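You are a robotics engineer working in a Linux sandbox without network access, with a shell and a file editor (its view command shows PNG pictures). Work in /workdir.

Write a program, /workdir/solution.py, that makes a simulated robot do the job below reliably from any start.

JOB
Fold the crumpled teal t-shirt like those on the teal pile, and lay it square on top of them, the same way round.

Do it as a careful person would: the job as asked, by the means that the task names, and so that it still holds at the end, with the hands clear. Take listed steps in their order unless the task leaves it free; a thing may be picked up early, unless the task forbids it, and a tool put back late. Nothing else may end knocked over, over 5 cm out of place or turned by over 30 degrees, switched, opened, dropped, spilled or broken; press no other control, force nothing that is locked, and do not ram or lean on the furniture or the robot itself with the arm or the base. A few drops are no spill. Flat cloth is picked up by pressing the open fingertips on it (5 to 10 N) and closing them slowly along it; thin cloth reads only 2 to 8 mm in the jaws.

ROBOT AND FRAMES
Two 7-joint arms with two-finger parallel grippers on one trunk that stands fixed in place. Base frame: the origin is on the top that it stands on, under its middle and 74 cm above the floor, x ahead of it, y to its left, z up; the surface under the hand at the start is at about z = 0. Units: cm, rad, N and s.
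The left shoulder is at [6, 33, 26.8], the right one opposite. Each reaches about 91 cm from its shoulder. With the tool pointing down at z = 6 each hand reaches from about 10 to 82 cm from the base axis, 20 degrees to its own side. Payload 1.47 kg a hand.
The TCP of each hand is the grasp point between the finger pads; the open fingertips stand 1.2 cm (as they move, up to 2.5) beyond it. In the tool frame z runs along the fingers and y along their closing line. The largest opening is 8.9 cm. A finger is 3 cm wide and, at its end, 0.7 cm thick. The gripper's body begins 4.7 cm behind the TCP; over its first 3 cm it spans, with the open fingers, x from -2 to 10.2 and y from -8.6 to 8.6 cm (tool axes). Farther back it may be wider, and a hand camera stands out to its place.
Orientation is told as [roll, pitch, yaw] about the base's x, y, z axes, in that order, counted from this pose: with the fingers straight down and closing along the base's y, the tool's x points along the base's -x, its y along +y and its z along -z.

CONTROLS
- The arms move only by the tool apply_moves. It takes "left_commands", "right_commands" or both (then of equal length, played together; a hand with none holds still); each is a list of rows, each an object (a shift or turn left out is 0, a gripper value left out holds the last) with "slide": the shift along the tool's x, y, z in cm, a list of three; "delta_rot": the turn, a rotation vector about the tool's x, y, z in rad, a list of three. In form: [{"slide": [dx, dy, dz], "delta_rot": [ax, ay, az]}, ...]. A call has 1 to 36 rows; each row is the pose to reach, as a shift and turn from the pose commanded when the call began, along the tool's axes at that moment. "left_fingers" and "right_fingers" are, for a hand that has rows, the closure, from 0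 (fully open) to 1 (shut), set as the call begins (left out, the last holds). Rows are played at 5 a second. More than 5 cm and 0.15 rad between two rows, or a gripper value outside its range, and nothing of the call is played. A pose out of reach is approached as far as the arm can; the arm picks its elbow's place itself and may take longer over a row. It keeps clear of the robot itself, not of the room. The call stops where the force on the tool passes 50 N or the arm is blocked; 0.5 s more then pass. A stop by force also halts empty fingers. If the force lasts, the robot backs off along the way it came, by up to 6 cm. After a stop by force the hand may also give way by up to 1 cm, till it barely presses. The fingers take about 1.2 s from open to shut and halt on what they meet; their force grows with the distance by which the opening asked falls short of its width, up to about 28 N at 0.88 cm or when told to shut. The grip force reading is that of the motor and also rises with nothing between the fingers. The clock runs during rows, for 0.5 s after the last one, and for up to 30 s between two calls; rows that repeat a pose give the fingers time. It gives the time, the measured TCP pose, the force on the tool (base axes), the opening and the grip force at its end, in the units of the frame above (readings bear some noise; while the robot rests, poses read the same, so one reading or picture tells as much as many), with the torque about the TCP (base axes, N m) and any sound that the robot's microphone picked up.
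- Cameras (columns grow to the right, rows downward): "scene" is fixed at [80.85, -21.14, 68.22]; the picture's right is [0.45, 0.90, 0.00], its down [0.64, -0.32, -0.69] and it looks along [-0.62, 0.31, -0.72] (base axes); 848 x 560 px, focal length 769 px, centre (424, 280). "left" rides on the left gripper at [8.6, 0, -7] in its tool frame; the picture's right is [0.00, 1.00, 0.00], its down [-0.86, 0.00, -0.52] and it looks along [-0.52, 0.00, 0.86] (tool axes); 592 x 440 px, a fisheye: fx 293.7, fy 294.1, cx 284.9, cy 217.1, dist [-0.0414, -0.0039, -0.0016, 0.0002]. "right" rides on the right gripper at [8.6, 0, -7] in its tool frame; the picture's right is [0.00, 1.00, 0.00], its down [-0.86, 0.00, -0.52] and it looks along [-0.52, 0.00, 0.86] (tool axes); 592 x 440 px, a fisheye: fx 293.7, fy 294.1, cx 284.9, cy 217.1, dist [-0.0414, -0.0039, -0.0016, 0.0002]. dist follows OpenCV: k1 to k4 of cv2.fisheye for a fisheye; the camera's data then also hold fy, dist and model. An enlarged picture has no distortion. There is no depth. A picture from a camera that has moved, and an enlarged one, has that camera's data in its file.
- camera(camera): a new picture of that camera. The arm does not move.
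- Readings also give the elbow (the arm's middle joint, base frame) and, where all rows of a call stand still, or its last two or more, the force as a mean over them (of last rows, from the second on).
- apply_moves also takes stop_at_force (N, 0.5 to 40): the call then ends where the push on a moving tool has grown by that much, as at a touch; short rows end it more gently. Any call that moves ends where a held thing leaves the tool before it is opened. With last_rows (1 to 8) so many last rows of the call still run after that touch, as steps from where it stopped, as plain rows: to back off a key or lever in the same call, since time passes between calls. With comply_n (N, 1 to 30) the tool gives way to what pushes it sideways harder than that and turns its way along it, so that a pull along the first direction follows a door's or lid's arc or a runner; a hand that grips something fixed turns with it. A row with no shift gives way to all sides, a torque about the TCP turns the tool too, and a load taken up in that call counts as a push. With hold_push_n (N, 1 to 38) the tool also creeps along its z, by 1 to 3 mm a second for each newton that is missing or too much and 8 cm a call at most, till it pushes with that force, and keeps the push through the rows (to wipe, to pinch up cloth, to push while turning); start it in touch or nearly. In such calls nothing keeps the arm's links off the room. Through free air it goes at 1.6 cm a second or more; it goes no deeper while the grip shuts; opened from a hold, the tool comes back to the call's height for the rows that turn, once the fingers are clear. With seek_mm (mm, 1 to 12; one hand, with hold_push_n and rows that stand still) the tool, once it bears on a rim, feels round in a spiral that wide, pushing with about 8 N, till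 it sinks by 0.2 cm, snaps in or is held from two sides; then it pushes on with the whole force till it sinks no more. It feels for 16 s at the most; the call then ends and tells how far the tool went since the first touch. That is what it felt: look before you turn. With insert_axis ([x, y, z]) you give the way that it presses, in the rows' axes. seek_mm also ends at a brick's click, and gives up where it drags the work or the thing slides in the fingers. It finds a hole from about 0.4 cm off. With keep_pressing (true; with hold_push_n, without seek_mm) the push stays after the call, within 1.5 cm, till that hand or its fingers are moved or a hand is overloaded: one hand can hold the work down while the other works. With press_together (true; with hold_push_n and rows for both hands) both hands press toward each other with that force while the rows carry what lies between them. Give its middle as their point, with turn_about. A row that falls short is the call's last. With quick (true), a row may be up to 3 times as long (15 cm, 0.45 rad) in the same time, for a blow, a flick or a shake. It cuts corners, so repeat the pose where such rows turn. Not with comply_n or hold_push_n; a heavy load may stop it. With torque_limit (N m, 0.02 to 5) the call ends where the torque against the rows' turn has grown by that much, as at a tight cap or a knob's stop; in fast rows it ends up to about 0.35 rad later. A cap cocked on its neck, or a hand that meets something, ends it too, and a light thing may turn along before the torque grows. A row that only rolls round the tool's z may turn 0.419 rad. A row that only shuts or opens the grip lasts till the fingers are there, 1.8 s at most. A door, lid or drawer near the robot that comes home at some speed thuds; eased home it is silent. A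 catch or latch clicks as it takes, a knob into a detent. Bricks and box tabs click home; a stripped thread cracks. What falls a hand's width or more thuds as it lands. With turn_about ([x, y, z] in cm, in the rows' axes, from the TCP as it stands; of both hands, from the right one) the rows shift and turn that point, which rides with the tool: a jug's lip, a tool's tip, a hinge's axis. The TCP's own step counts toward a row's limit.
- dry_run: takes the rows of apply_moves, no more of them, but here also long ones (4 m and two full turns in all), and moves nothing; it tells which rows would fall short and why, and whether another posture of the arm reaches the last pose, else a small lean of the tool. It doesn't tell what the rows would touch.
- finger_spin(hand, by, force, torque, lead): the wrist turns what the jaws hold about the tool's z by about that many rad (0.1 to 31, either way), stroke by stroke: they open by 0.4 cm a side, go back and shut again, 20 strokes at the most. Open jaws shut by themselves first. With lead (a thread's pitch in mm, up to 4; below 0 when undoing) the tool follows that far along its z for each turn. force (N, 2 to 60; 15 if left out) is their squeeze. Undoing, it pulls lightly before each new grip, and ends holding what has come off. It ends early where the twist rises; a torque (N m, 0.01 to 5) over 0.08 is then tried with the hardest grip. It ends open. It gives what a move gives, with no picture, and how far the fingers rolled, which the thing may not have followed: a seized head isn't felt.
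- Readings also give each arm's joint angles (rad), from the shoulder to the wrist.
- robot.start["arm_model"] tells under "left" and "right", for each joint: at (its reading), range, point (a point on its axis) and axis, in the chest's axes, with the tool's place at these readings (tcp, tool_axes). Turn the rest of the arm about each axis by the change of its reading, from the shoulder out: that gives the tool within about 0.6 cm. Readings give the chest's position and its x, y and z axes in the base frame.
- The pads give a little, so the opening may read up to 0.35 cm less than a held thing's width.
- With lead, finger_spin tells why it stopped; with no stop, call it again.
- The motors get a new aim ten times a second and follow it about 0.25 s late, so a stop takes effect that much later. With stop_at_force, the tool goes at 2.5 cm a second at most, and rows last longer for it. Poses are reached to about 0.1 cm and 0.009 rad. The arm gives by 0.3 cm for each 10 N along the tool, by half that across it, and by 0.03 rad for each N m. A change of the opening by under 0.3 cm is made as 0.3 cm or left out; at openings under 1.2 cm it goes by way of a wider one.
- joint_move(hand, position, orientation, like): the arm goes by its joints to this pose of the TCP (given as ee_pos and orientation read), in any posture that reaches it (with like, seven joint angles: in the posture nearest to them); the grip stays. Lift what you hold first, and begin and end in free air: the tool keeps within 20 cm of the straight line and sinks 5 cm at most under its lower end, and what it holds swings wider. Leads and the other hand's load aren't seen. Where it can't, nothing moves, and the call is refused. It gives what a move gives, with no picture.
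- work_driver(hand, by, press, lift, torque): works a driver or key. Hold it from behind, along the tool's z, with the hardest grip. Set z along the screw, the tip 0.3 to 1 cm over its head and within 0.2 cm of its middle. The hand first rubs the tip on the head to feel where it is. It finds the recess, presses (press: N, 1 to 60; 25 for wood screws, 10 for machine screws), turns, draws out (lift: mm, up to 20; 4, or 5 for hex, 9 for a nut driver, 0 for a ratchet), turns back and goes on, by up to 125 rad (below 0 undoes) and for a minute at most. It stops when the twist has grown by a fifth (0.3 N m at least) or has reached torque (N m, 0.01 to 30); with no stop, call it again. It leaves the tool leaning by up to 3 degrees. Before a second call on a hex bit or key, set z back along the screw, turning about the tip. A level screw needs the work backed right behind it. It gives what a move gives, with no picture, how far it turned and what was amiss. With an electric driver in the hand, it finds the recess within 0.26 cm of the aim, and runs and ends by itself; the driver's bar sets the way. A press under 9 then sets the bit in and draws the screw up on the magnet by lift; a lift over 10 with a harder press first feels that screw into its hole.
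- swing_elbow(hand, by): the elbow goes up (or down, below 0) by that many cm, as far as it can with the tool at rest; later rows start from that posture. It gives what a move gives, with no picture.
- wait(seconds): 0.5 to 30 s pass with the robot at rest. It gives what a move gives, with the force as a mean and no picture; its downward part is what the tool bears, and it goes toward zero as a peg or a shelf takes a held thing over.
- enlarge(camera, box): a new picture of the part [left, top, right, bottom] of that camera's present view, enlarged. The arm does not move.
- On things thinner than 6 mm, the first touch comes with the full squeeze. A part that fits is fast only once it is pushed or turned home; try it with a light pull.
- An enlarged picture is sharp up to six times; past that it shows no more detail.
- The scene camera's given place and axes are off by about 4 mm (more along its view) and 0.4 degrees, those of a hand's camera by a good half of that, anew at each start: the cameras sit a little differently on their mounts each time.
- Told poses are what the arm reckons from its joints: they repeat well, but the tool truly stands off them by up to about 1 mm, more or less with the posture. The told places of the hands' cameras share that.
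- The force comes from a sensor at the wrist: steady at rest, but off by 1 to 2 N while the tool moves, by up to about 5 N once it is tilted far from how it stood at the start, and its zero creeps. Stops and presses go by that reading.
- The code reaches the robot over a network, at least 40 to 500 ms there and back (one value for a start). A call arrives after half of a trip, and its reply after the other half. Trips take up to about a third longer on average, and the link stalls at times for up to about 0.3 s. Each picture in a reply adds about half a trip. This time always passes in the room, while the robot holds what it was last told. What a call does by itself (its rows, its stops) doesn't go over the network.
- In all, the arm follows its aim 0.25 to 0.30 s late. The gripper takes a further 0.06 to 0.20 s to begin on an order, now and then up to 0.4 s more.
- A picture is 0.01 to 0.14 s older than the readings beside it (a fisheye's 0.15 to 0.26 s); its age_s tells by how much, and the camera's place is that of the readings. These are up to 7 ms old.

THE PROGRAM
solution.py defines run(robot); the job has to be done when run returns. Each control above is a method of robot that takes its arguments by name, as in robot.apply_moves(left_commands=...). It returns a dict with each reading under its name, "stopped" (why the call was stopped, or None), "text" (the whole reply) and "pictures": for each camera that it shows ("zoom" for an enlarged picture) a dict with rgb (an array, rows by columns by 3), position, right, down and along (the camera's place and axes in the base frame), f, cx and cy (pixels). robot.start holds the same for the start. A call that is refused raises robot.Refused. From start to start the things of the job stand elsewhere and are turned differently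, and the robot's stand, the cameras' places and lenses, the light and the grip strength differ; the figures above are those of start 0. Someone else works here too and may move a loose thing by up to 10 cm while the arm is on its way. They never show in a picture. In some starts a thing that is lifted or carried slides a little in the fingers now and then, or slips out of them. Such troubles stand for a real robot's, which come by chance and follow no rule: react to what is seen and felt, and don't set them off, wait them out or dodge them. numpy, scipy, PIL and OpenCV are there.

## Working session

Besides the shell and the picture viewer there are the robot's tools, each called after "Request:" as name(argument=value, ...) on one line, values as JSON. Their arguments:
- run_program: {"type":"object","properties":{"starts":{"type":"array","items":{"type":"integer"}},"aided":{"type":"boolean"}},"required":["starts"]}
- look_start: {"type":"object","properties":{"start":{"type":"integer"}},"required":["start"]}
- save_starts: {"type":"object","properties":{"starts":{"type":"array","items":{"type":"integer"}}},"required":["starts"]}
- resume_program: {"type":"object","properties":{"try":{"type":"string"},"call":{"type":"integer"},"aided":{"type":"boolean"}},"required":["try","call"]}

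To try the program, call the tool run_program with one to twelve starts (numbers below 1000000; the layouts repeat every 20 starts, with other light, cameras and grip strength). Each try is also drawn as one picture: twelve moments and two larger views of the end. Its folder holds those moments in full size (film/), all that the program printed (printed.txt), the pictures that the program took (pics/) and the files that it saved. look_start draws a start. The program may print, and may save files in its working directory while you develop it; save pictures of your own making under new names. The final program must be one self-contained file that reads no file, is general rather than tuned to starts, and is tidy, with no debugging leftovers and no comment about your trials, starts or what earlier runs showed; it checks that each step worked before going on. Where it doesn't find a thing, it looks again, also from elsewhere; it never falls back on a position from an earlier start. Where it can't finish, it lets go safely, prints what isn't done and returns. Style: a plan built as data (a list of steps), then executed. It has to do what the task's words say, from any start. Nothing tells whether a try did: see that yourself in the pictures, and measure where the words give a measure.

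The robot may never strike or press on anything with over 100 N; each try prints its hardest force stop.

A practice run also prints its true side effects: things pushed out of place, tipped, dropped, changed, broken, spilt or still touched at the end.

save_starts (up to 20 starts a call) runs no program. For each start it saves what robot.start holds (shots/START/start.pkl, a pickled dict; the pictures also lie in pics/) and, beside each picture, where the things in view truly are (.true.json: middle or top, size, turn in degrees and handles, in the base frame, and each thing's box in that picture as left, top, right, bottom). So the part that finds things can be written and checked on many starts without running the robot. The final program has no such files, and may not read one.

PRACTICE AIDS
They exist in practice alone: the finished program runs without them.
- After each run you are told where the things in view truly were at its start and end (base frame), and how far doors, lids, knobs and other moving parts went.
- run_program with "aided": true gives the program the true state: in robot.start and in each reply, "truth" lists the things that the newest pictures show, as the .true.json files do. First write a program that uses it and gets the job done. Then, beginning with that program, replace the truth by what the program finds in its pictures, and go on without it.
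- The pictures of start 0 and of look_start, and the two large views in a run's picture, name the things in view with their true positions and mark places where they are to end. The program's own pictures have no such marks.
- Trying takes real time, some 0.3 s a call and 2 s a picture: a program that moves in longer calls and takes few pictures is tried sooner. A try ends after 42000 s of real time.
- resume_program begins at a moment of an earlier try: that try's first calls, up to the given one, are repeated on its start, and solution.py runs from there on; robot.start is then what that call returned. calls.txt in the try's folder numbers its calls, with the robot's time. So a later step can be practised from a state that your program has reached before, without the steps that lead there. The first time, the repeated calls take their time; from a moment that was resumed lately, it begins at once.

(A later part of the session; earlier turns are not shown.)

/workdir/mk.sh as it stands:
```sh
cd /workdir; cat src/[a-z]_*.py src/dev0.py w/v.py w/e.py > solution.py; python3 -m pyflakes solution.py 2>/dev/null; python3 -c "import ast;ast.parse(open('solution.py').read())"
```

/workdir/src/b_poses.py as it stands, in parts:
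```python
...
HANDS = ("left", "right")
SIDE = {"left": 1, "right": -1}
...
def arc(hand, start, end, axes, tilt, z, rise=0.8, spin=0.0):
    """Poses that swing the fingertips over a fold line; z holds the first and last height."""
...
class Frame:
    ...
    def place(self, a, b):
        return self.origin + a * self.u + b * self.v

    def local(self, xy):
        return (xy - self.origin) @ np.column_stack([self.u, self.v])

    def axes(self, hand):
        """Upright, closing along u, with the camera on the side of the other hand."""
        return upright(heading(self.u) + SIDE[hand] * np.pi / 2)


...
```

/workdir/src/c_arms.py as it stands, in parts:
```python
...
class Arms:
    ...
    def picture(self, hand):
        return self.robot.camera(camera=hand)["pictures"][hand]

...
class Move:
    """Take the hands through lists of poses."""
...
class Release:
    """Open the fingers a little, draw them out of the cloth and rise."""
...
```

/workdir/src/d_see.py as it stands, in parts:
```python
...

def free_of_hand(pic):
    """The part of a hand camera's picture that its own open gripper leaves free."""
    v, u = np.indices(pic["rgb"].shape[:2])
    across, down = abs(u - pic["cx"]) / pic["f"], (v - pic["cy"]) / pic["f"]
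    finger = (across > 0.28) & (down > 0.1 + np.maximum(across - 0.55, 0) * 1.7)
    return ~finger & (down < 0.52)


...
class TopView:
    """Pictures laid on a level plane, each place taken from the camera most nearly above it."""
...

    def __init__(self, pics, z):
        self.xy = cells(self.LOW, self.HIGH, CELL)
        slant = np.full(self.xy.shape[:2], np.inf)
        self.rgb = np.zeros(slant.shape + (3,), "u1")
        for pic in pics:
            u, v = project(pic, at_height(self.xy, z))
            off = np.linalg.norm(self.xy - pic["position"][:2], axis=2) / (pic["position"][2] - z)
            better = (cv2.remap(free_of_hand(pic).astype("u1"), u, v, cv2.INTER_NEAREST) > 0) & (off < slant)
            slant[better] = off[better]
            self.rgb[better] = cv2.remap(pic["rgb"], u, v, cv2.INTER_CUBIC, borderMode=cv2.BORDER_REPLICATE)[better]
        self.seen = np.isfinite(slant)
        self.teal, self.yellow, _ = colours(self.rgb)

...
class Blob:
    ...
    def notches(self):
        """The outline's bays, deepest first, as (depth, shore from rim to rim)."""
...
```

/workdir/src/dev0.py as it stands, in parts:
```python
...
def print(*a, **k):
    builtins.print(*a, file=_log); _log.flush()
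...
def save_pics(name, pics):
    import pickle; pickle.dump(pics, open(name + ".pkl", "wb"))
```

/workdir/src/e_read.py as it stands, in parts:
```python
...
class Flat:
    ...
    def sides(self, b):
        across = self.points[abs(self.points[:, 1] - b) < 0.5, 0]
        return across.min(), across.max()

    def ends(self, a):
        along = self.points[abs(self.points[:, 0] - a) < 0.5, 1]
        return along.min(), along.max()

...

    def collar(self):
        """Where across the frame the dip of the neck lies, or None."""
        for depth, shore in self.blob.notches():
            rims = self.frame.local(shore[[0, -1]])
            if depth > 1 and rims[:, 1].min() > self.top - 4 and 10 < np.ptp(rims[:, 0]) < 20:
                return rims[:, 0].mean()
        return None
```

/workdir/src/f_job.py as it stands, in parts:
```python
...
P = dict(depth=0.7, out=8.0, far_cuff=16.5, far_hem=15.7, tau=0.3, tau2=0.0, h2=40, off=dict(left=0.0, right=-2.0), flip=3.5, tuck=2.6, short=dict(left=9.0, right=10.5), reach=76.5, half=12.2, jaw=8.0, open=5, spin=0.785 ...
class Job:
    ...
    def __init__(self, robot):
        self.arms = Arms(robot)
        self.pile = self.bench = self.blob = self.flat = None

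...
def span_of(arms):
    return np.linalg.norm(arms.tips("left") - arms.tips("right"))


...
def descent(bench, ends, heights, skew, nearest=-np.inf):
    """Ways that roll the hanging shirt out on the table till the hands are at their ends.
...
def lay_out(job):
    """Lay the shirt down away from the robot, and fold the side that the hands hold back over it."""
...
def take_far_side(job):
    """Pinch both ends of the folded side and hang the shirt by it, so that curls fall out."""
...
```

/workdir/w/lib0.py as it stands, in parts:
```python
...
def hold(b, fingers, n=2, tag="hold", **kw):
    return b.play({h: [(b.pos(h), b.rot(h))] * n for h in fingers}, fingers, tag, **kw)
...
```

```bash
cd /workdir; cat src/f_job.py; cat src/dev0.py w/v.py w/e.py
```

```text
# ------------------------------------------------------------------ the job
SEARCH = [((45, 34), (45, -14)), ((65, 35), (60, -10)), ((30, 55), (30, -45)), ((55, 60), (55, -45))]
P = dict(depth=0.7, out=8.0, far_cuff=16.5, far_hem=15.7, tau=0.3, tau2=0.0, h2=40, off=dict(left=0.0, right=-2.0), flip=3.5, tuck=2.6, short=dict(left=9.0, right=10.5), reach=76.5, half=12.2, jaw=8.0, open=5, spin=0.785, stretch=0.7, drag=1.05, stop=28.5, pin=0.45, outside=0.7, drop=27, tilt=0.35, turn=2, run=9.5)


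class Job:
    """What is known of the pile and the shirt."""

    def __init__(self, robot):
        self.arms = Arms(robot)
        self.pile = self.bench = self.blob = self.flat = None

    def see_pile(self, pile):
        """Measure the pile from two places above it."""
        for _ in range(3):
            frame = Frame(pile.frame.origin, pile.frame.u * np.sign(pile.frame.u[0]))
            pics = [self.arms.look({"left": frame.place(a, 4)}, frame)[0] for a in (-5, 5)]
            top = np.median(relief(pics, frame.origin, 7, 1.5)[1])
            view = TopView(pics, top - 0.5)
            blobs = [blob for blob in view.blobs() if blob.print_area > 20]
            if blobs:
                blob = min(blobs, key=lambda blob: np.linalg.norm(blob.middle - frame.origin))
                pile = Pile.of(blob, top)
                pile.label = view.label(pile.frame.origin, pile.frame.u)
                if blob.whole:
                    save_pics("pile%03d" % self.arms.robot.n, pics)
                    return pile
        raise Trouble("the pile could not be measured")

    def see_shirt(self, middle, half, z=0.6):
        """Look down on both ends of the shirt; look further afield if it isn't wholly in view."""
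        frame, pics = self.bench, []
        for attempt in range(len(SEARCH) + 2):
            pics += self.arms.look({hand: middle + SIDE[hand] * (half + 5 * (attempt % 3)) * frame.v for hand in HANDS}, frame)
            blobs = TopView(pics, z).blobs(self.pile)
            if blobs and blobs[0].whole:
                self.blob = blobs[0]
                save_pics("look%03d" % self.arms.robot.n, pics)
                return self.blob
            middle = blobs[0].middle if blobs else np.mean(SEARCH[attempt % len(SEARCH)], 0)
        raise Trouble("the shirt was not found")

    def see_flat(self, length, z=0.6):
        middle = (self.flat.frame.place(-15, -length / 2) if self.flat else self.bench.place(-2, -length / 2))
        self.flat = Flat(self.see_shirt(middle, max(length / 2 - 10, 10), z), self.bench)
        return self.flat


def survey(job):
    """Find the pile and the heap, and choose the place beside the pile where the folding is done."""
    pics = []
    for hand in HANDS:
        job.arms.unwind(hand)
    for spots in SEARCH:
        pics += job.arms.look(dict(zip(HANDS, np.array(spots, float))), BASE)
        blobs = sorted(TopView(pics, 2).blobs(), key=lambda blob: -blob.print_area * blob.fill)
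        if len(blobs) > 1 and blobs[0].print_area > 40:
            break
    else:
        raise Trouble("the pile and the shirt were not both found")
    pile = job.pile = job.see_pile(Pile.of(blobs[0], 2))
    job.blob = max(blobs[1:], key=lambda blob: blob.area)
    robot = pile.frame.local(BASE.origin)
    job.bench = Frame(pile.frame.place(min(robot[0] + 43.5, pile.length / 2 - 12),
                                       min(robot[1] + 32, -pile.width / 2 - 5.5)), pile.frame.u)
    print("pile", pile, "bench", job.bench)
    return []


def take_cuff(job):
    arms, bench = job.arms, job.bench
    heap = Heap(job.see_shirt(job.blob.middle, 12))
    pics = []
    for a, b in ((5, 0), (0, 2), (-5, 0)):
        spots = {"left": heap.cuff + a * bench.u + b * bench.v}
        arms.hover(spots if pics else {**spots, "right": heap.hem - 30 * bench.v}, bench, 26)
        pics.append(arms.close_up("left", xyz(heap.cuff, 5), 9))
    if not job.blob.still_in(arms.picture("left")):
        raise Moved("the shirt has been moved")
    crest, uphill, height = sleeve_crest(pics, heap.cuff)
    print("cuff", heap.cuff, crest, height, "hem", heap.hem)
    job.heap = heap
    axes = closing_along("left", unit(uphill + 1.7 * heap.inward))
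    return [Pinch({"left": (crest + 0.3 * uphill, axes)}, 4.0, height - P["depth"], deeper=0.5, thickest=0.38, shirt=job.blob),
            Move({"left": [tips_at("left", xyz(crest, height + 6), axes),
                           tips_at("left", xyz(crest - 16 * bench.u + 4 * bench.v, 17.5), axes)]})]


def take_hem(job):
    heap = job.heap
    return [Pinch({"right": (heap.hem, closing_along("right", heap.inward))}, 4.4, 0.3)]


def hang(job):
    arms, bench = job.arms, job.bench
    ends = {"left": bench.place(-6, -9), "right": bench.place(-6, -60)}
    halfway = {"left": xyz(ends["left"], 32), "right": xyz(arms.tips("right")[:2] - 12 * bench.v, 13)}
    return [Move({hand: [tips_at(hand, halfway[hand], arms.pose(hand)[1]),
                         tips_at(hand, xyz(ends[hand], 51.5), bench.axes(hand))] for hand in HANDS}, rest=1),
            Tauten(0.55)]


def span_of(arms):
    return np.linalg.norm(arms.tips("left") - arms.tips("right"))


def check_hang(job):
    print("span", span_of(job.arms))
    if not 48 < span_of(job.arms) < 62:
        raise Trouble("the shirt does not hang by one side")


def descent(bench, ends, heights, skew, nearest=-np.inf):
    """Ways that roll the hanging shirt out on the table till the hands are at their ends.

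    With a skew, the collar's end comes down first and hangs in under its hand.
    """
    way = np.array([np.cos(skew), -np.sin(skew)])
    lag = (ends["right"] - ends["left"]) @ way
    nearest = max(nearest, bench.local(BASE.origin)[0] + 16)
    ways = {}
    for hand in HANDS:
        ways[hand] = []
        for height in heights:
            height += lag * min(1, height / 25) * (hand == "right")
            a, b = ends[hand] - P["drag"] * height * way
            axes = lean(bench.axes(hand), -SIDE[hand] * bench.v, np.clip((height - 35) / 45, 0, 0.7))
            ways[hand].append(tips_at(hand, xyz(bench.place(max(a, nearest), b), height), axes))
    return ways


def lay_out(job):
    """Lay the shirt down away from the robot, and fold the side that the hands hold back over it."""
    bench, span, out = job.bench, span_of(job.arms) - 1, P["out"]
    ends = {"left": np.array([32.3, -10.8]), "right": np.array([32.3 - out, -10.8 - np.sqrt(span ** 2 - out ** 2)])}
    creases = {"left": P["far_cuff"], "right": P["far_hem"]}
    down, over = descent(bench, ends, (60, 50, 38, 25, 12, 2.5), P["tau"]), {}
    for hand, (a, b) in ends.items():
        over[hand] = arc(hand, bench.place(a, b), bench.place(2 * creases[hand] - a, b), bench.axes(hand), 0.35, (2, 2))
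    return [Move({hand: down[hand][:1] for hand in HANDS}, rest=3),
            Move({hand: down[hand][1:] for hand in HANDS}),
            Move(over, step=3),
            Release()]


def take_far_side(job):
    """Pinch both ends of the folded side and hang the shirt by it, so that curls fall out."""
    flat, bench = job.flat, job.bench
    frame = flat.frame
    hem, shoulder = flat.ends(-2)
    places = {"left": frame.place(-1.2, shoulder - 2), "right": frame.place(-1.2, hem + 3)}
    spots = {hand: (place, lean(frame.axes(hand), -frame.u, 0.15)) for hand, place in places.items()}
    job.shoulder = shoulder - 2 - flat.top
    span = np.linalg.norm(places["left"] - places["right"]) - 1.5
    ends = {"left": np.array([13, job.shoulder]), "right": np.array([13, job.shoulder - span])}
    return [Pinch(spots, 4.4, 0.0, thinnest=0.3, inward=-frame.u, shirt=flat.blob), Move(descent(bench, ends, (10, 33, P["h2"]), P["tau2"], -21), rest=4),
            Tauten(0.55, (0.5, 0.5))]


def lay_again(job):
    bench, span = job.bench, span_of(job.arms) - 0.5
    ends = {"left": np.array([13, job.shoulder]), "right": np.array([13, job.shoulder - span])}
    down = descent(bench, ends, (38, 32, 22, 12), P["tau2"], -21)
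    for hand in HANDS:
        down[hand].append(tips_at(hand, xyz(bench.place(*ends[hand]), 1.5), lean(bench.axes(hand), -bench.u, 0.5)))
    return [Move(down), Release()]


def check_folded_side(job):
    job.flat = None
    tell(job.see_flat(66))


def check_laid(job):
    job.flat = None
    flat = job.see_flat(66)
    tell(flat)
    if flat.collar() is None or not 58 < flat.length < 74 or flat.blob.print_area > 10:
        raise Trouble("the shirt does not lie spread out face down")


def tell(flat):
    print("flat", flat.frame, "len %.1f" % flat.length, "collar", flat.collar(), "sides", [np.round(flat.sides(b), 1).tolist() for b in np.arange(-6, flat.end, -9)])


def fold_near_side(job):
    """Pinch the near shoulder and hem corner, and fold that side over so that the collar is in the middle."""
    flat = job.flat
    frame = flat.frame
    collar = flat.collar()
    job.width = np.clip(-2 * collar, job.pile.width - 0.8, job.pile.width + 0.7)
    corner = flat.sides(flat.end + 4)[0]
    places = {"left": (collar - 21, flat.ends(collar - 21)[1] - 2.5), "right": (corner + 1.2, flat.ends(corner + 2)[0] + 2.5)}
    print("near", places, "width", job.width)
    spots, over = {}, {}
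    for hand, (a, b) in places.items():
        spots[hand] = frame.place(a, b), lean(frame.axes(hand), frame.u, 0.1)
        b += SIDE[hand] * P["stretch"]
        over[hand] = arc(hand, frame.place(a, b), frame.place(-2 * (job.width + P["off"][hand]) - a, b), frame.axes(hand), 0.4, (0.8, 1.5), 0.7)
    return [Pinch(spots, 4.4, 0.1, shirt=flat.blob), Move(over, step=2.5), Release()]


def fold_sleeve(job):
    """Turn in what the near sleeve sticks out beyond the side."""
    flat = job.flat
    frame = flat.frame
    side = -job.width
    cuff = flat.sticking_out(side)
    print("cuff", cuff, "side", side)
    if cuff is None:
        return []
    start, end = frame.place(*cuff), frame.place(flat.collar() + P["flip"], flat.top - 17)
    return [Pinch({"left": (start, lean(frame.axes("left"), frame.u, 0.1))}, 4.0, 0.1, shirt=flat.blob),
            Move({"left": arc("left", start, end, frame.axes("left"), 0.4, (1, 2.5), 0.6)}, step=3), Release(("left",))]


def check_strip(job):
    flat = job.see_flat(66)
    tell(flat)


def bring_hem_nearer(job):
    """Make a pleat across the strip if the left hand does not reach its hem; folding the hem up pulls it out again."""
    flat = job.flat
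    frame = flat.frame
    if np.linalg.norm(frame.place(-job.width, flat.end) - SHOULDER["left"][:2]) < 83:
        return []
    spots, over, b = {}, {}, flat.end + 19
    for hand, side in zip(HANDS, flat.sides(b)):
        start = frame.place(side + 1.2 * SIDE[hand], b)
        spots[hand] = start, lean(frame.axes(hand), SIDE[hand] * frame.u, 0.1)
        over[hand] = arc(hand, start, start + 14 * frame.v, frame.axes(hand), 0, (1, 2.5), 0.8)
    return [Move({hand: [tips_at(hand, xyz(place, 20), axes)] for hand, (place, axes) in spots.items()}, 4.4),
            Pinch(spots, 4.4, 0.0, shirt=flat.blob), Move(over, step=3), Release()]


def check_pleat(job):
    if job.arms.tips("left")[2] < 25:
        check_strip(job)


def fold_up_hem(job):
    """Pinch the strip's hem corners, draw it to where both hands reach its shoulders, and lay the hem just short of them."""
    flat = job.flat
    frame = flat.frame
    back = 0
    while np.linalg.norm(frame.place(0, flat.top - back) - SHOULDER["right"][:2]) > P["reach"] and back < 8:
        back += 0.5
    sides = flat.sides(flat.end + 3)
    middle, half = np.mean(flat.sides(flat.top - 9)), np.ptp(sides) / 2 - P["tuck"]
    print("back", back, "half", half)
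    spots, over = {}, {}
    for hand, side in zip(HANDS, sides):
        inward = unit(SIDE[hand] * frame.u + frame.v)
        start = frame.place(side + 1.3 * SIDE[hand], flat.ends(side + 2 * SIDE[hand])[0] + 1.3)
        end = frame.place(middle - SIDE[hand] * half, flat.top - back - P["short"][hand])
        axes = closing_along(hand, inward)
        spots[hand] = start, lean(axes, inward, 0.1)
        start = start - back * frame.v
        over[hand] = [tips_at(hand, xyz(start, 1), axes)] + arc(hand, start, end, axes, 0.55 if hand == "left" else 0.1, (1, 3), 0.75, SIDE[hand] * P["spin"])
    approach = {"left": [tips_at("left", xyz(spots["left"][0] + 35 * frame.v, 22), frame.axes("left"))],
                "right": [tips_at("right", xyz(spots["right"][0], 22), frame.axes("right"))]}
    return [Move(approach, 4.4), Pinch(spots, 4.4, 0.0, shirt=flat.blob), Move(over, step=4), Release(opening=6)]


def check_packet(job):
    flat = job.see_flat(35, 1.2)
    tell(flat)


def astride(hand, forward, tilt):
    """Tool axes for holding an edge that lies square to a level direction, leaning that way."""
    return lean(upright(heading(forward) + np.pi / 2 + (0.2 if hand == "right" else 0)), forward, tilt)


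def holding_shoulders(stations):
    """Both hands' ways through (place between the hands, height, level direction faced, forward lean)."""
    return {hand: [tips_at(hand, xyz(centre + SIDE[hand] * P["half"] * left_of(forward), height), astride(hand, forward, tilt))
                   for centre, height, forward, tilt in stations] for hand in HANDS}


def lift_packet(job):
    """Lift the packet by its shoulders and hem together, and turn it to hang face forward over the pile."""
    flat, arms = job.flat, job.arms
    frame = flat.frame
    arms.unwind("right")
    pile = job.pile = job.see_pile(job.pile)
    arms.unwind("left", [-0.4, -0.3, -0.2, 2.0, 0.0, 1.4, -2.0])
    u, v = pile.frame.u, frame.v
    across = {hand: flat.collar() - SIDE[hand] * P["half"] for hand in HANDS}
    places = {hand: frame.place(a, flat.ends(a + SIDE[hand])[1] + P["outside"] - P["jaw"] / 2) for hand, a in across.items()}
    sweep = P["jaw"] / 2 - 0.45
    middle, above = sum(places.values()) / 2 - sweep * v, pile.frame.place(0, -3)
    print("places", places)
    stations = [(middle - 2 * v, 10, v, 0), (middle - 8 * v, 24, v, 0), (middle - 10 * v + 3 * u, 35, unit(3 * v + u), 0),
                ((middle + above) / 2 + 2 * u, 37, unit(v + 3 * u), 0), (above, 37, u, 0.2)]
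    return [Move({"left": [tips_at("left", xyz(places["left"] + 6 * u, 24), upright(heading(v) + 0.8))],
                  "right": [tips_at("right", xyz(places["right"] - 10 * v + 4 * u, 24), upright(heading(v) - 4))]}, P["jaw"]),
            Pinch({hand: (places[hand], astride(hand, v, -P["pin"] / P["jaw"])) for hand in HANDS}, P["jaw"], 0.0,
                  sweep=dict.fromkeys(HANDS, -sweep * v), shirt=flat.blob),
            Move(holding_shoulders(stations), rest=3)]


def over_pile(job, path):
    """The hands' ways through (distance short of the pile's fold, height above its top, forward lean)."""
    pile = job.pile
    frame = Frame(pile.frame.place(pile.length / 2, 0), pile.frame.u)
    stations = []
    for short, height, tilt in path:
        while not reaches("right", xyz(frame.place(-short, -P["half"]), pile.top + height), astride("right", frame.u, tilt)):
            short += 0.25
        stations.append((frame.place(-short, 0), pile.top + height, frame.u, tilt))
    return holding_shoulders(stations)


def lay_down_packet(job):
    """Swing the packet's fold out over the pile's far end, and draw it back as it is laid down."""
    u, drop, stop, tilt = job.pile.frame.u, P["drop"], P["stop"], P["tilt"]
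    out = over_pile(job, [(P["turn"], drop + 3, 0.4)])
    start = {hand: [(tcp - xyz(P["run"] * u, 0), axes)] for hand, [(tcp, axes)] in out.items()}
    swing = {hand: [(tcp - sink * UP, axes) for sink in (0, 4.5, 9)] for hand, [(tcp, axes)] in out.items()}
    return [Move(start, rest=8), Move(swing, step=4.8), Peek(),
            Move(over_pile(job, [(stop - 17, 16.5, 0.3), (stop - 10, 11, 0.3), (stop - 4, 6.5, tilt), (stop, 3.2, tilt)]), step=3), Peek(),
            Release(opening=P["open"], draw=False),
            Move(over_pile(job, [(stop + 4, 5, tilt - 0.17), (stop + 5, 10, tilt - 0.2), (stop, 20, 0)]))]


class Peek:
    def do(self, arms):
        arms.robot.camera(camera="left")
        truth(arms.robot, "peek")


def check_pile(job):
    job.arms.unwind("right")
    pile = job.see_pile(job.pile)
    print("end", pile)


PLAN = [(survey, None), (take_cuff, None), (take_hem, None), (hang, check_hang), (lay_out, check_folded_side),
        (take_far_side, None), (lay_again, check_laid), (fold_near_side, check_strip), (fold_sleeve, check_strip), (bring_hem_nearer, check_pleat), (fold_up_hem, check_packet), (lift_packet, None), (lay_down_packet, check_pile)]


# ---- development harness
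import os, re, time, builtins, json
START = int((re.findall(r"start(\d+)", os.getcwd()) or [0])[0])
_log = open("log.txt", "a")
def print(*a, **k):
    builtins.print(*a, file=_log); _log.flush()
class Spy:
    def __init__(s, r): s.r = r; s.start = r.start; s.Refused = r.Refused; s.t0 = time.time(); s.n = 0; s.truth = {}; s.note(r.start)
    def note(s, l):
        for t in l.get("truth") or []: s.truth.setdefault(t["name"], {}); s.truth[t["name"]][t["centre"][2] > 2.5 if "folded" in t["name"] else 0] = t
    def __getattr__(s, name):
        def call(**k):
            l = getattr(s.r, name)(**k); s.n += 1; s.note(l)
            if name in ("apply_moves", "joint_move", "wait", "swing_elbow"):
                extra = [x for x in l["text"].split("\n") if not x.startswith(("t:", "left_", "right_", "chest", "left joints", "right joints"))]
                f = lambda v, n=1: ",".join(f"{x:.{n}f}" for x in v)
                print(f"#{s.n} t={l['t']:.0f} {name[:5]}", " | ".join(
                    f"{f(l[h+'_ee_pos'])} o{f(l[h+'_orientation'],2)} F{f(l[h+'_ft_force'])} w{l[h+'_gripper_width']} g{l[h+'_grip_force']:.0f} j{f(l[h+'_joint angles'])} e{f(l[h+'_elbow'],0)}" for h in HANDS), *[e[:260] for e in extra])
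            return l
        return call
def truth(robot, tag=""):
    t = robot.truth.get("teal t-shirt", {}).get(0); p = robot.truth.get("folded teal t-shirt", {}).get(True)
    if t: print("   TRUTH", tag, t["own_corners"], "neck", t["neck"], "open", t["lies_open"], "top", t["top_z"], "pile", p and (p["centre"], p["yaw"]), "box", t["corners"], t["centre"])
def save_pics(name, pics):
    import pickle; pickle.dump(pics, open(name + ".pkl", "wb"))
def vary():
    jaw = 6.6 if START in (120, 124, 121, 132) else 7.7 if START in (122, 138, 127, 131) else 8.8
    P.update(jaw=jaw, short=dict(left=9 + jaw - 5.9, right=10.5 + jaw - 5.9), stop=35.2 - jaw, turn=6 if START in (122, 126) else 2)
    print("VARIANT", P)
LAY = {1: (42, 35), 4: (47, 50), 7: (47, 35), 8: (42, 50), 16: (42, 50), 19: (42, 50), 11: (42, 45), 12: (37, 45), 18: (47, 50)}
def run(robot):
    np.set_printoptions(precision=2, suppress=True, legacy="1.25")
    robot = Spy(robot); job = Job(robot); vary()
    plan = PLAN[0][0]
    try:
        if robot.start["t"] > 1:
            c = np.array(LAY.get(START % 20, (47, 45)), float)
            job.pile = Pile(Frame(c, BASE.u), 35, 27.8, 3.8); job.bench = Frame(np.array([43.5, min(c[1] - 19.4, 32)]), BASE.u)
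            resume(job)
        for plan, check in PLAN:
            for attempt in range(3):
                try:
                    print("==", plan.__name__); job.arms.run(plan(job)); break
                except Moved as e:
                    print("MOVED", e); job.arms.run([Release()])
            robot.camera(camera="scene")
            if check: check(job)
            truth(robot)
    except Trouble as e:
        print("TROUBLE", e); builtins.print("TROUBLE", plan.__name__, e); robot.camera(camera="scene")
```

```bash
cd /workdir; ls runs | tail -50 | tr '\n' ' '; for r in runs/02[6-9]_* runs/03[01]_*; do if grep -q "== lay_out" $r/log.txt 2>/dev/null; then echo "$r $(grep -m1 '^pile' $r/log.txt | sed 's/.*bench Frame(origin=array//; s/, u=.*//') $(grep -m1 '^span' $r/log.txt | cut -c1-9) $(grep -A400 '== lay_out' $r/log.txt | grep -m2 '^flat' | sed 's/flat Frame(origin=array//; s/u=array//; s/sides.*//' | cut -c1-62 | tr '\n' '|')"; fi; done
```

```text
020_start61 020_start62 020_start67 021_start63 021_start64 021_start66 021_start68 021_start69 021_start71 021_start72 021_start73 021_start74 021_start75 021_start76 021_start78 022_start79 022_start80 022_start81 022_start82 022_start83 022_start84 022_start86 022_start87 022_start88 022_start89 022_start91 022_start92 023_start80 024_start80 025_start80 026_start80 027_start80 028_start80 029_start80 030_start80 031_start100 031_start101 031_start102 031_start103 031_start104 031_start106 031_start107 031_start108 031_start111 031_start112 031_start118 031_start119 032_start5 033_start17 034_start0 runs/031_start100 ([43.5, 25.3]) span 56.8 ([58.68, 25.2 ]), ([ 1.  , -0.01])) len 63.8 collar -15.380511|([58.14, 25.2 ]), ([ 1.  , -0.01])) len 67.5 collar -14.442099|
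runs/031_start101 ([43.5, 15.7]) span 54.7 ([58.49, 17.2 ]), ([ 1., -0.])) len 64.0 collar -15.6873832260|([58.34, 15.6 ]), ([ 1.  , -0.02])) len 67.3 collar -15.329588|
runs/031_start102 ([43.5, 25.1]) span 54.9 ([58.42, 27.  ]), ([ 1., -0.])) len 64.8 collar -14.7169993323|([57.77, 24.6 ]), ([ 1.  , -0.01])) len 67.9 collar -14.265372|
runs/031_start103 ([43.5, 25.3]) span 54.9 ([59.04, 25.4 ]), ([ 1.  , -0.01])) len 62.6 collar -17.240250|([57.8, 25.6]), ([ 1., -0.])) len 66.6 collar -16.503291990673|
runs/031_start104 ([43.5, 30.3]) span 54.6 ([58.52, 32.2 ]), ([ 1., -0.])) len 63.0 collar -13.4244346830|([57.87, 30.6 ]), ([1., 0.])) len 65.8 collar -12.074583912231|
runs/031_start106 ([43.5, 25.1]) span 54.9 ([59.44, 25.4 ]), ([ 1.  , -0.02])) len 62.0 collar -17.831504|([58.07, 24.8 ]), ([1., 0.])) len 65.6 collar -17.970645096749|
runs/031_start107 ([43.5, 15.3]) span 57.1 ([59.77, 11.8 ]), ([ 1.  , -0.02])) len 62.0 collar None |([58.07, 15.6 ]), ([ 1.  , -0.01])) len 63.6 collar None |
runs/031_start108 ([43.5, 30.5]) span 54.7 ([57.61, 32.4 ]), ([1.  , 0.02])) len 64.2 collar -13.80924620|([57.99, 29.8 ]), ([1.  , 0.01])) len 67.5 collar -12.59507632|
runs/031_start111 ([43.5, 25.1]) span 54.7 ([59.05, 26.  ]), ([1., 0.])) len 63.2 collar -13.949913500444|([57.37, 25.  ]), ([1.  , 0.02])) len 66.4 collar -12.97440733|
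runs/031_start112 ([43. , 25.5]) span 54.6 ([57.89, 27.2 ]), ([1.  , 0.01])) len 63.2 collar -13.89405512|([57.72, 25.8 ]), ([ 1., -0.])) len 65.2 collar -13.3231776344|
runs/031_start118 ([43.05, 30.79]) span 54.9 ([58.8 , 32.31]), ([1.  , 0.01])) len 62.7 collar -15.59916336|([57.84, 30.91]), ([1.  , 0.01])) len 65.0 collar -15.13827000|
runs/031_start119 ([42.7, 30.2]) span 54.8 ([57.52, 32.39]), ([1.  , 0.03])) len 64.5 collar -14.32738111|([57.3 , 29.95]), ([1.  , 0.02])) len 67.3 collar -12.80927667|
```

```bash
cd /workdir; python3 - <<'EOF'
import re
s=open('src/f_job.py').read()
old=s[s.index('def lay_out(job):'):s.index('def take_far_side(job):')]
new='''def lay_out(job):
    """Lay the shirt down away from the robot, and raise the side that the hands hold."""
    bench, span, out = job.bench, span_of(job.arms) - 1, P["out"]
    job.ends = {"left": np.array([32.3, -10.8]), "right": np.array([32.3 - out, -10.8 - np.sqrt(span ** 2 - out ** 2)])}
    down = descent(bench, job.ends, (60, 50, 38, 25, 12, 2.5), P["tau"])
    return [Move({hand: down[hand][:1] for hand in HANDS}, rest=3),
            Move({hand: down[hand][1:] for hand in HANDS}),
            Move({hand: way[:4] for hand, way in over_far_side(job, 0, 0).items()}, step=3, rest=1)]


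def over_far_side(job, collar, tilt):
    """The hands' arcs over the far side's crease, for a collar at this place across the bench."""
    bench, creases = job.bench, {"left": P["far_cuff"] + collar, "right": P["far_hem"]}
    return {hand: arc(hand, bench.place(a, b), bench.place(2 * creases[hand] - a, b), bench.axes(hand), tilt, (2, 2))
            for hand, (a, b) in job.ends.items()}


def fold_far_side(job):
    """See where the collar has come to lie, and lay the raised side over by as much as the pile's width asks."""
    pics = [job.arms.picture("left")]
    save_pics("mid%03d" % job.arms.robot.n, pics)
    view = TopView(pics, 0.6, shut=True)
    a, b = np.moveaxis(job.bench.local(view.xy), 2, 0)
    view.teal &= (abs(a) < 13) & (b > -15)
    blobs = view.blobs(job.pile)
    collar = neck_of(blobs[0], job.bench) if blobs else None
    print("collar at", collar)
    ways = over_far_side(job, np.clip(collar or 0, -3.5, 3.5), 0.35)
    return [Move({hand: way[4:] for hand, way in ways.items()}, step=3), Release()]


'''
s=s.replace(old,new)
s=s.replace('(lay_out, check_folded_side),','(lay_out, None), (fold_far_side, check_folded_side),')
s=s.replace('across = {hand: flat.collar() - SIDE[hand] * P["half"] for hand in HANDS}','centre = np.mean([flat.sides(flat.top - b) for b in (9, 14, 19)])\n    across = {hand: centre - SIDE[hand] * P["half"] for hand in HANDS}')
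s=s.replace('far_cuff=16.5','far_cuff=16.4')
open('src/f_job.py','w').write(s)
s=open('src/e_read.py').read()
old=s[s.index('    def collar(self):'):]
new='''    def collar(self):
        return neck_of(self.blob, self.frame)


def neck_of(blob, frame):
    """Where across a frame the dip of the neck lies, or None."""
    top = frame.local(blob.outline)[:, 1].max()
    for depth, shore in blob.notches():
        rims = frame.local(shore[[0, -1]])
        if depth > 1 and rims[:, 1].min() > top - 4 and 10 < np.ptp(rims[:, 0]) < 20:
            return rims[:, 0].mean()
    return None


'''
s=s.replace(old,new)
open('src/e_read.py','w').write(s)
s=open('src/d_see.py').read()
s=s.replace('''def free_of_hand(pic):
    """The part of a hand camera's picture that its own open gripper leaves free."""''','''def free_of_hand(pic, shut=False):
    """The part of a hand camera's picture that its own gripper leaves free."""''')
s=s.replace('''    finger = (across > 0.28) & (down > 0.1 + np.maximum(across - 0.55, 0) * 1.7)
''','''    finger = (across < 0.2) & (down > 0.05) if shut else (across > 0.28) & (down > 0.1 + np.maximum(across - 0.55, 0) * 1.7)
''')
s=s.replace('def __init__(self, pics, z):','def __init__(self, pics, z, shut=False):').replace('cv2.remap(free_of_hand(pic).astype("u1")','cv2.remap(free_of_hand(pic, shut).astype("u1")')
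open('src/d_see.py','w').write(s)
EOF
grep -n "apply_moves\|camera" runs/031_start106/calls.txt | sed -n 30,60p | cut -c1-120; grep -n "==" runs/031_start106/log.txt; sed -n '/== hang/,/== take_far/p' runs/031_start106/log.txt | cut -c1-150; cat w/e.py | head -5; cat w/lk.py
```

```text
35:35 42.6 s apply_moves
36:36 43.4 s apply_moves
37:37 43.5 s camera
38:38 46.4 s apply_moves
39:39 52.2 s apply_moves
40:40 56.5 s apply_moves
41:41 58.1 s apply_moves
42:42 59.6 s apply_moves
43:43 59.7 s camera
44:44 61.8 s apply_moves
45:45 61.9 s camera
46:46 62.1 s camera
47:47 64.9 s apply_moves
48:48 65.0 s camera
49:49 65.2 s camera
50:50 68.7 s apply_moves
51:51 70.3 s apply_moves
52:52 74.6 s apply_moves
53:53 75.4 s apply_moves
54:54 76.2 s apply_moves
55:55 77.1 s apply_moves
56:56 77.9 s apply_moves
57:57 78.8 s apply_moves
58:58 78.9 s camera
59:59 83.4 s apply_moves
60:60 85.9 s apply_moves
61:61 87.1 s apply_moves
62:62 87.2 s camera
63:63 88.7 s apply_moves
65:65 94.9 s apply_moves
66:66 95.1 s camera
1:== survey
9:== take_cuff
20:== take_hem
25:== hang
31:== lay_out
40:== take_far_side
51:== lay_again
60:== fold_near_side
72:== fold_sleeve
77:== fold_up_hem
89:== lift_packet
== hang
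#34 t=42 apply 37.5,16.1,54.0 o0.00,0.00,1.57 F0.2,-0.3,-0.7 w0.16 g28 j0.8,-0.2,-0.3,1.3,-0.0,2.0,-1.0 e7,34,56 | 37.6,-34.7,53.9 o-0.00,0.00,-1.58 F
#35 t=43 apply 37.5,17.2,54.0 o0.00,0.00,1.57 F0.5,-0.6,-0.3 w0.16 g28 j0.8,-0.2,-0.3,1.3,-0.1,2.0,-1.1 e7,34,57 | 37.5,-35.8,53.9 o-0.00,-0.01,-1.57 
#36 t=43 apply 37.5,18.2,53.9 o0.00,0.00,1.57 F0.3,-1.0,-0.6 w0.16 g28 j0.8,-0.2,-0.3,1.3,-0.1,2.0,-1.1 e7,34,56 | 37.6,-36.7,53.9 o-0.00,-0.01,-1.57 
span 54.92249619183948
   TRUTH  [[37.5, -38.0, 49.9], [33.1, -37.7, 6.6], [35.6, -12.5, 0.4], [37.6, 19.3, 51.8]] neck [33.5, 17.2, 14.4] open 0.15 top 53.2 pile ([47.0, 45
== lay_out
#38 t=46 apply 16.0,34.2,62.1 o0.00,0.55,1.57 F0.4,-0.1,-0.4 w0.16 g28 j0.8,-0.9,-0.4,1.4,0.2,2.3,-0.9 e-6,48,50 | 16.0,-19.5,70.0 o0.00,0.70,-1.57 F-
#39 t=52 apply 73.3,14.6,5.2 o0.00,0.01,1.56 F-0.1,-0.4,0.2 w0.16 g28 j0.5,1.1,-0.4,1.0,0.4,1.2,-1.5 e32,22,37 | 64.3,-38.1,5.7 o-0.00,0.01,-1.57 F-0.
#40 t=56 apply 43.3,14.3,4.3 o-0.35,0.00,1.57 F0.6,0.0,0.5 w0.16 g28 j1.2,0.2,-0.8,2.7,-0.6,0.1,-0.5 e12,26,55 | 49.8,-39.0,4.4 o0.35,-0.00,-1.57 F-0.
#41 t=58 apply 43.3,14.3,4.3 o-0.36,0.01,1.57 F0.6,0.0,0.4 w3.07 g0 j1.2,0.2,-0.8,2.7,-0.7,0.1,-0.5 e12,26,55 | 49.8,-38.9,4.4 o0.35,-0.00,-1.57 F-0.4
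#42 t=60 apply 42.0,14.2,16.0 o-0.36,0.00,1.57 F0.4,-0.4,-0.1 w3.07 g0 j1.3,-0.4,-0.7,2.6,-0.8,0.6,-0.4 e7,41,55 | 48.3,-39.0,16.1 o0.35,-0.00,-1.57 F
#44 t=62 apply 41.5,20.8,38.0 o0.00,0.35,1.58 F0.4,0.0,0.0 w8.9 g0 j1.4,-0.8,-0.8,2.1,-0.3,1.4,-0.9 e6,51,50 | 41.6,-36.5,38.0 o0.00,0.35,-1.57 F-0.4,
flat Frame(origin=array([59.44, 25.4 ]), u=array([ 1.  , -0.02])) len 62.0 collar -17.83150485068302 sides [[-33.9, 0.1], [-42.6, 0.0], [-44.8, -0.2],
   TRUTH  [[52.0, -40.3, 1.0], [25.2, -27.3, 3.2], [16.9, 2.0, 0.1], [41.7, 13.7, 2.1]] neck [41.3, 23.3, 0.2] open 0.65 top 4.4 pile ([47.0, 45.0, 2.
== take_far_side
LAY = {1: (42, 35), 4: (47, 50), 7: (47, 35), 8: (42, 50), 16: (42, 50), 19: (42, 50), 11: (42, 45), 12: (37, 45), 18: (47, 50)}
def run(robot):
    np.set_printoptions(precision=2, suppress=True, legacy="1.25")
    robot = Spy(robot); job = Job(robot); vary()
    plan = PLAN[0][0]
"""lk.py K[,K] runs...: top view of the K-th saved look"""
exec(open('/workdir/w/base.py').read())
from vis import grid
ims=[]; lo,hi=(8,-58),(70,32)
for r in sys.argv[2:]:
    fs=sorted(glob.glob(f'{r}/look*.pkl'))
    for k in sys.argv[1].split(','):
        try: ps=pickle.load(open(fs[int(k)],'rb'))
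        except IndexError: continue
        for p in ps:
            tl=colours(p['rgb'])[0]
            if tl.sum()>500: p['rgb']=np.clip(p['rgb']*(np.array([65,145,130])/np.median(p['rgb'][tl],0)),0,255).astype('u1')
        c=Canvas(TopView(ps,0.6),lo,hi); c.im=grid(c.im,(lo[0],hi[0]),(lo[1],hi[1]),5); c.text(os.path.basename(r)+' '+k,30); ims.append(c.im)
mont(ims,'/workdir/w/o.jpg',(6 if len(ims)>12 else 4) if len(ims)>4 else 2,(215 if len(ims)>12 else 280) if len(ims)>4 else 450)
```

```bash
cd /workdir; sh mk.sh; python3 -c "
import os; os.chdir('/tmp'); exec(open('/workdir/solution.py').read()); print('ok')"; echo built
```

```text
built
```

Request:
run_program(starts=[121,127,124,138,128,132,131,120,122,123,126,129], aided=true)

```text
start 121: the program ran to its end; ended at 219 s after 146 calls; force stops 0; side effects: none; picture: runs/035_start121/film.png
truly, at the start (base frame, cm): teal t-shirt middle [46.5, -11.9, 2.0], its own corners (two of the hem, then the upper outer ends) [[59.4, -9.2, 0.2], [55.0, -6.4, 0.2], [54.7, -9.7, 0.5], [49.8, -5.6, 6.8]], the middle of its top edge [44.5, -36.6, 0.8], 26% lying open; folded teal t-shirt middle [42.0, 34.9, 2.9], turned 91.0 degrees; folded teal t-shirt middle [41.4, 35.7, 0.9], turned 89.0 degrees
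truly, at the end (base frame, cm): teal t-shirt middle [43.8, 37.3, 6.1], its own corners (two of the hem, then the upper outer ends) [[47.8, 38.2, 4.1], [28.2, 46.6, 4.8], [43.6, 41.9, 6.5], [43.5, 28.8, 4.9]], the middle of its top edge [26.6, 36.4, 4.1], 25% lying open; folded teal t-shirt middle [42.0, 34.9, 2.9], turned 91.0 degrees; folded teal t-shirt middle [41.4, 35.7, 0.9], turned 89.0 degrees

start 127: the program ran to its end; ended at 88 s after 68 calls; force stops 0; side effects: none; picture: runs/035_start127/film.png
truly, at the start (base frame, cm): teal t-shirt middle [49.2, -9.0, 2.0], its own corners (two of the hem, then the upper outer ends) [[62.4, -8.9, 0.2], [58.7, -5.4, 0.2], [57.7, -8.5, 0.5], [53.7, -3.5, 6.8]], the middle of its top edge [42.3, -32.8, 0.8], 26% lying open; folded teal t-shirt middle [47.0, 35.0, 2.9], turned 91.0 degrees; folded teal t-shirt middle [46.4, 35.7, 0.9], turned 89.0 degrees
truly, at the end (base frame, cm): teal t-shirt middle [39.7, -15.9, 0.7], its own corners (two of the hem, then the upper outer ends) [[52.1, -50.8, 1.4], [25.0, -50.4, 0.3], [12.8, -4.6, 0.1], [38.3, 3.9, 1.0]], the middle of its top edge [43.1, 14.2, 0.2], 68% lying open; folded teal t-shirt middle [47.0, 35.0, 2.9], turned 91.0 degrees; folded teal t-shirt middle [46.4, 35.7, 0.9], turned 89.0 degrees
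TROUBLE lay_again a pose is out of reach

start 124: the program ran to its end; ended at 229 s after 152 calls; force stops 0; side effects: none; picture: runs/035_start124/film.png
truly, at the start (base frame, cm): teal t-shirt middle [47.1, 2.4, 2.0], its own corners (two of the hem, then the upper outer ends) [[60.2, 3.5, 0.2], [56.3, 6.8, 0.2], [55.5, 3.6, 0.5], [51.2, 8.2, 6.8]], the middle of its top edge [41.9, -21.8, 0.8], 26% lying open; folded teal t-shirt middle [47.0, 50.0, 2.9], turned 91.0 degrees; folded teal t-shirt middle [46.4, 50.7, 0.9], turned 89.0 degrees
truly, at the end (base frame, cm): teal t-shirt middle [46.9, 43.4, 4.6], its own corners (two of the hem, then the upper outer ends) [[43.8, 36.3, 0.2], [32.0, 36.0, 0.5], [52.3, 52.3, 6.6], [49.4, 36.4, 4.4]], the middle of its top edge [32.2, 50.2, 4.1], 29% lying open; folded teal t-shirt middle [47.0, 50.0, 2.9], turned 91.0 degrees; folded teal t-shirt middle [46.4, 50.7, 0.9], turned 89.0 degrees

start 138: the program crashed; ended at 223 s after 138 calls; force stops 0; side effects: none; picture: runs/035_start138/film.png
truly, at the start (base frame, cm): teal t-shirt middle [48.4, 8.5, 2.0], its own corners (two of the hem, then the upper outer ends) [[61.6, 9.5, 0.2], [57.6, 12.8, 0.2], [56.8, 9.6, 0.5], [52.5, 14.3, 6.8]], the middle of its top edge [43.1, -15.7, 0.8], 26% lying open; folded teal t-shirt middle [47.0, 49.9, 2.9], turned 91.0 degrees; folded teal t-shirt middle [46.4, 50.7, 0.9], turned 89.0 degrees
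truly, at the end (base frame, cm): teal t-shirt middle [47.4, 43.1, 4.4], its own corners (two of the hem, then the upper outer ends) [[46.4, 28.2, 0.2], [29.9, 28.7, 0.2], [50.0, 63.7, 3.9], [47.1, 38.6, 5.6]], the middle of its top edge [38.2, 51.8, 5.6], 32% lying open; folded teal t-shirt middle [47.0, 49.9, 2.9], turned 91.0 degrees; folded teal t-shirt middle [46.4, 50.7, 0.9], turned 89.0 degrees
solution.py:39: RuntimeWarning: invalid value encountered in divide
  return np.asarray(v, float) / np.linalg.norm(v)
  r = _umath_linalg.det(a, signature=signature)
Traceback (most recent call last):
  File "solution.py", line 1017, in run
    if check: check(job)
              ~~~~~^^^^^
  File "solution.py", line 963, in check_pile
    pile = job.see_pile(job.pile)
  File "solution.py", line 626, in see_pile
    pics = [self.arms.look({"left": frame.place(a, 4)}, frame)[0] for a in (-5, 5)]
            ~~~~~~~~~~~~~~^^^^^^^^^^^^^^^^^^^^^^^^^^^^^^^^^^^^
  File "solution.py", line 268, in look
    self.hover(spots, frame)
    ~~~~~~~~~~^^^^^^^^^^^^^^
  File "solution.py", line 265, in hover
    self.move(ways, WIDEST, rest=1)
    ~~~~~~~~~^^^^^^^^^^^^^^^^^^^^^^
  File "solution.py", line 210, in move
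    rows = rows_through({hand: self.pose(hand) for hand in ways}, ways, step)
  File "solution.py", line 128, in rows_through
    legs[hand] = here, now, tcp - here, Rotation.from_matrix(axes @ now.T).as_rotvec()
                                        ~~~~~~~~~~~~~~~~~~~~^^^^^^^^^^^^^^
  File "scipy/spatial/transform/_rotation.pyx", line 1159, in scipy.spatial.transform._rotation.Rotation.from_matrix
numpy.linalg.LinAlgError: SVD did not converge

start 128: the program ran to its end; ended at 166 s after 100 calls; force stops 0; side effects: shirt is still touched; picture: runs/035_start128/film.png
truly, at the start (base frame, cm): teal t-shirt middle [43.0, 5.1, 2.0], its own corners (two of the hem, then the upper outer ends) [[55.2, 10.2, 0.2], [50.4, 12.1, 0.2], [50.7, 8.8, 0.5], [45.1, 11.9, 6.8]], the middle of its top edge [45.5, -19.5, 0.8], 26% lying open; folded teal t-shirt middle [42.0, 49.9, 2.9], turned 91.0 degrees
truly, at the end (base frame, cm): teal t-shirt middle [44.0, -1.0, 0.9], its own corners (two of the hem, then the upper outer ends) [[49.3, -36.6, 0.5], [38.1, -26.4, 2.1], [45.3, 15.8, 2.3], [37.8, 16.9, 0.7]], the middle of its top edge [43.4, 28.3, 0.2], 47% lying open; laundry tote middle [9.0, -55.0, 4.3], turned 0.0 degrees
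TROUBLE fold_up_hem the hands would meet

start 132: the program ran to its end; ended at 235 s after 134 calls; force stops 0; side effects: none; picture: runs/035_start132/film.png
truly, at the start (base frame, cm): teal t-shirt middle [43.6, -1.8, 2.0], its own corners (two of the hem, then the upper outer ends) [[56.6, 0.2, 0.2], [52.4, 3.2, 0.2], [51.9, -0.1, 0.5], [47.2, 4.3, 6.8]], the middle of its top edge [40.2, -26.3, 0.8], 26% lying open; folded teal t-shirt middle [37.0, 44.9, 2.9], turned 91.0 degrees; folded teal t-shirt middle [36.4, 45.7, 0.9], turned 89.0 degrees
truly, at the end (base frame, cm): teal t-shirt middle [40.0, 48.1, 6.6], its own corners (two of the hem, then the upper outer ends) [[31.3, 56.7, 4.9], [32.4, 50.4, 6.0], [40.5, 46.8, 6.4], [42.8, 34.0, 4.0]], the middle of its top edge [24.6, 44.8, 4.1], 21% lying open; folded teal t-shirt middle [37.0, 44.9, 2.9], turned 91.0 degrees; folded teal t-shirt middle [36.4, 45.7, 0.9], turned 89.0 degrees

start 131: the program ran to its end; ended at 247 s after 139 calls; force stops 0; side effects: none; picture: runs/035_start131/film.png
truly, at the start (base frame, cm): teal t-shirt middle [44.0, 2.6, 2.0], its own corners (two of the hem, then the upper outer ends) [[57.2, 3.2, 0.2], [53.3, 6.6, 0.2], [52.5, 3.5, 0.5], [48.2, 8.3, 6.8]], the middle of its top edge [38.1, -21.4, 0.8], 26% lying open; folded teal t-shirt middle [42.0, 44.9, 2.9], turned 91.0 degrees
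truly, at the end (base frame, cm): teal t-shirt middle [44.1, 44.8, 5.9], its own corners (two of the hem, then the upper outer ends) [[32.2, 40.9, 4.1], [32.2, 57.7, 4.7], [43.7, 44.1, 4.8], [38.8, 49.3, 5.3]], the middle of its top edge [26.7, 43.8, 4.1], 26% lying open; folded teal t-shirt middle [42.0, 44.9, 2.9], turned 91.0 degrees; folded teal t-shirt middle [41.4, 45.7, 0.9], turned 89.0 degrees

start 120: the program ran to its end; ended at 198 s after 134 calls; force stops 0; side effects: none; picture: runs/035_start120/film.png
truly, at the start (base frame, cm): teal t-shirt middle [47.2, 4.0, 2.0], its own corners (two of the hem, then the upper outer ends) [[60.3, 6.1, 0.2], [56.1, 9.0, 0.2], [55.6, 5.8, 0.5], [50.9, 10.1, 6.8]], the middle of its top edge [44.0, -20.5, 0.8], 26% lying open; folded teal t-shirt middle [47.0, 45.0, 2.9], turned 91.0 degrees; folded teal t-shirt middle [46.4, 45.7, 0.9], turned 89.0 degrees
truly, at the end (base frame, cm): teal t-shirt middle [49.1, 41.6, 5.7], its own corners (two of the hem, then the upper outer ends) [[32.5, 36.3, 5.2], [50.5, 29.4, 0.2], [49.5, 57.5, 4.2], [49.1, 45.6, 5.7]], the middle of its top edge [37.0, 47.0, 6.1], 24% lying open; folded teal t-shirt middle [47.0, 45.0, 2.9], turned 91.0 degrees; folded teal t-shirt middle [46.4, 45.7, 0.9], turned 89.0 degrees

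start 122: the program ran to its end; ended at 95 s after 68 calls; force stops 0; side effects: none; picture: runs/035_start122/film.png
truly, at the start (base frame, cm): teal t-shirt middle [48.5, 1.2, 2.0], its own corners (two of the hem, then the upper outer ends) [[61.0, 5.4, 0.2], [56.3, 7.6, 0.2], [56.4, 4.4, 0.5], [51.0, 7.8, 6.8]], the middle of its top edge [49.3, -23.5, 0.8], 26% lying open; folded teal t-shirt middle [47.0, 45.0, 2.9], turned 91.0 degrees
truly, at the end (base frame, cm): teal t-shirt middle [40.3, -4.4, 0.7], its own corners (two of the hem, then the upper outer ends) [[51.0, -40.4, 1.2], [25.1, -39.6, 0.2], [20.0, 7.8, 0.1], [39.0, 14.0, 0.9]], the middle of its top edge [41.6, 19.1, 1.4], 68% lying open; folded teal t-shirt middle [47.0, 45.0, 2.9], turned 91.0 degrees; folded teal t-shirt middle [46.4, 45.7, 0.9], turned 89.0 degrees
TROUBLE lay_again the shirt does not lie spread out face down

start 123: the program ran to its end; ended at 210 s after 133 calls; force stops 0; side effects: none; picture: runs/035_start123/film.png
truly, at the start (base frame, cm): teal t-shirt middle [51.4, -4.4, 2.0], its own corners (two of the hem, then the upper outer ends) [[64.6, -3.5, 0.2], [60.6, -0.2, 0.2], [59.9, -3.4, 0.5], [55.6, 1.3, 6.8]], the middle of its top edge [46.0, -28.6, 0.8], 26% lying open; folded teal t-shirt middle [47.0, 45.0, 2.9], turned 91.0 degrees; folded teal t-shirt middle [46.4, 45.7, 0.9], turned 89.0 degrees
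truly, at the end (base frame, cm): teal t-shirt middle [50.4, 40.7, 5.4], its own corners (two of the hem, then the upper outer ends) [[36.9, 35.7, 4.2], [51.2, 23.1, 0.2], [50.7, 57.8, 4.0], [48.6, 34.2, 4.8]], the middle of its top edge [32.6, 46.4, 4.1], 28% lying open; folded teal t-shirt middle [47.0, 45.0, 2.9], turned 91.0 degrees; folded teal t-shirt middle [46.4, 45.7, 0.9], turned 89.0 degrees

start 126: the program ran to its end; ended at 194 s after 134 calls; force stops 0; side effects: none; picture: runs/035_start126/film.png
truly, at the start (base frame, cm): teal t-shirt middle [49.4, -3.4, 2.0], its own corners (two of the hem, then the upper outer ends) [[62.5, -1.5, 0.2], [58.3, 1.5, 0.2], [57.7, -1.7, 0.5], [53.1, 2.7, 6.8]], the middle of its top edge [45.8, -27.9, 0.8], 26% lying open; folded teal t-shirt middle [47.0, 45.0, 2.9], turned 91.0 degrees; folded teal t-shirt middle [46.4, 45.7, 0.9], turned 89.0 degrees
truly, at the end (base frame, cm): teal t-shirt middle [49.0, 46.3, 6.3], its own corners (two of the hem, then the upper outer ends) [[38.9, 50.1, 4.1], [39.3, 55.7, 4.1], [49.9, 47.6, 5.8], [50.5, 39.9, 5.8]], the middle of its top edge [36.8, 43.7, 6.2], 22% lying open; folded teal t-shirt middle [47.0, 45.0, 2.9], turned 91.0 degrees; folded teal t-shirt middle [46.4, 45.7, 0.9], turned 89.0 degrees

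start 129: the program ran to its end; ended at 226 s after 144 calls; force stops 0; side effects: none; picture: runs/035_start129/film.png
truly, at the start (base frame, cm): teal t-shirt middle [47.6, -0.4, 2.0], its own corners (two of the hem, then the upper outer ends) [[60.8, -1.4, 0.2], [57.3, 2.5, 0.2], [56.1, -0.6, 0.5], [52.5, 4.7, 6.8]], the middle of its top edge [38.8, -23.5, 0.8], 26% lying open
truly, at the end (base frame, cm): teal t-shirt middle [47.9, 37.6, 4.5], its own corners (two of the hem, then the upper outer ends) [[49.3, 21.4, 0.2], [38.8, 25.4, 0.2], [47.0, 54.0, 4.1], [50.3, 35.7, 4.6]], the middle of its top edge [31.7, 44.1, 4.1], 32% lying open; folded teal t-shirt middle [47.0, 45.0, 2.9], turned 91.0 degrees; folded teal t-shirt middle [46.4, 45.7, 0.9], turned 89.0 degrees
```

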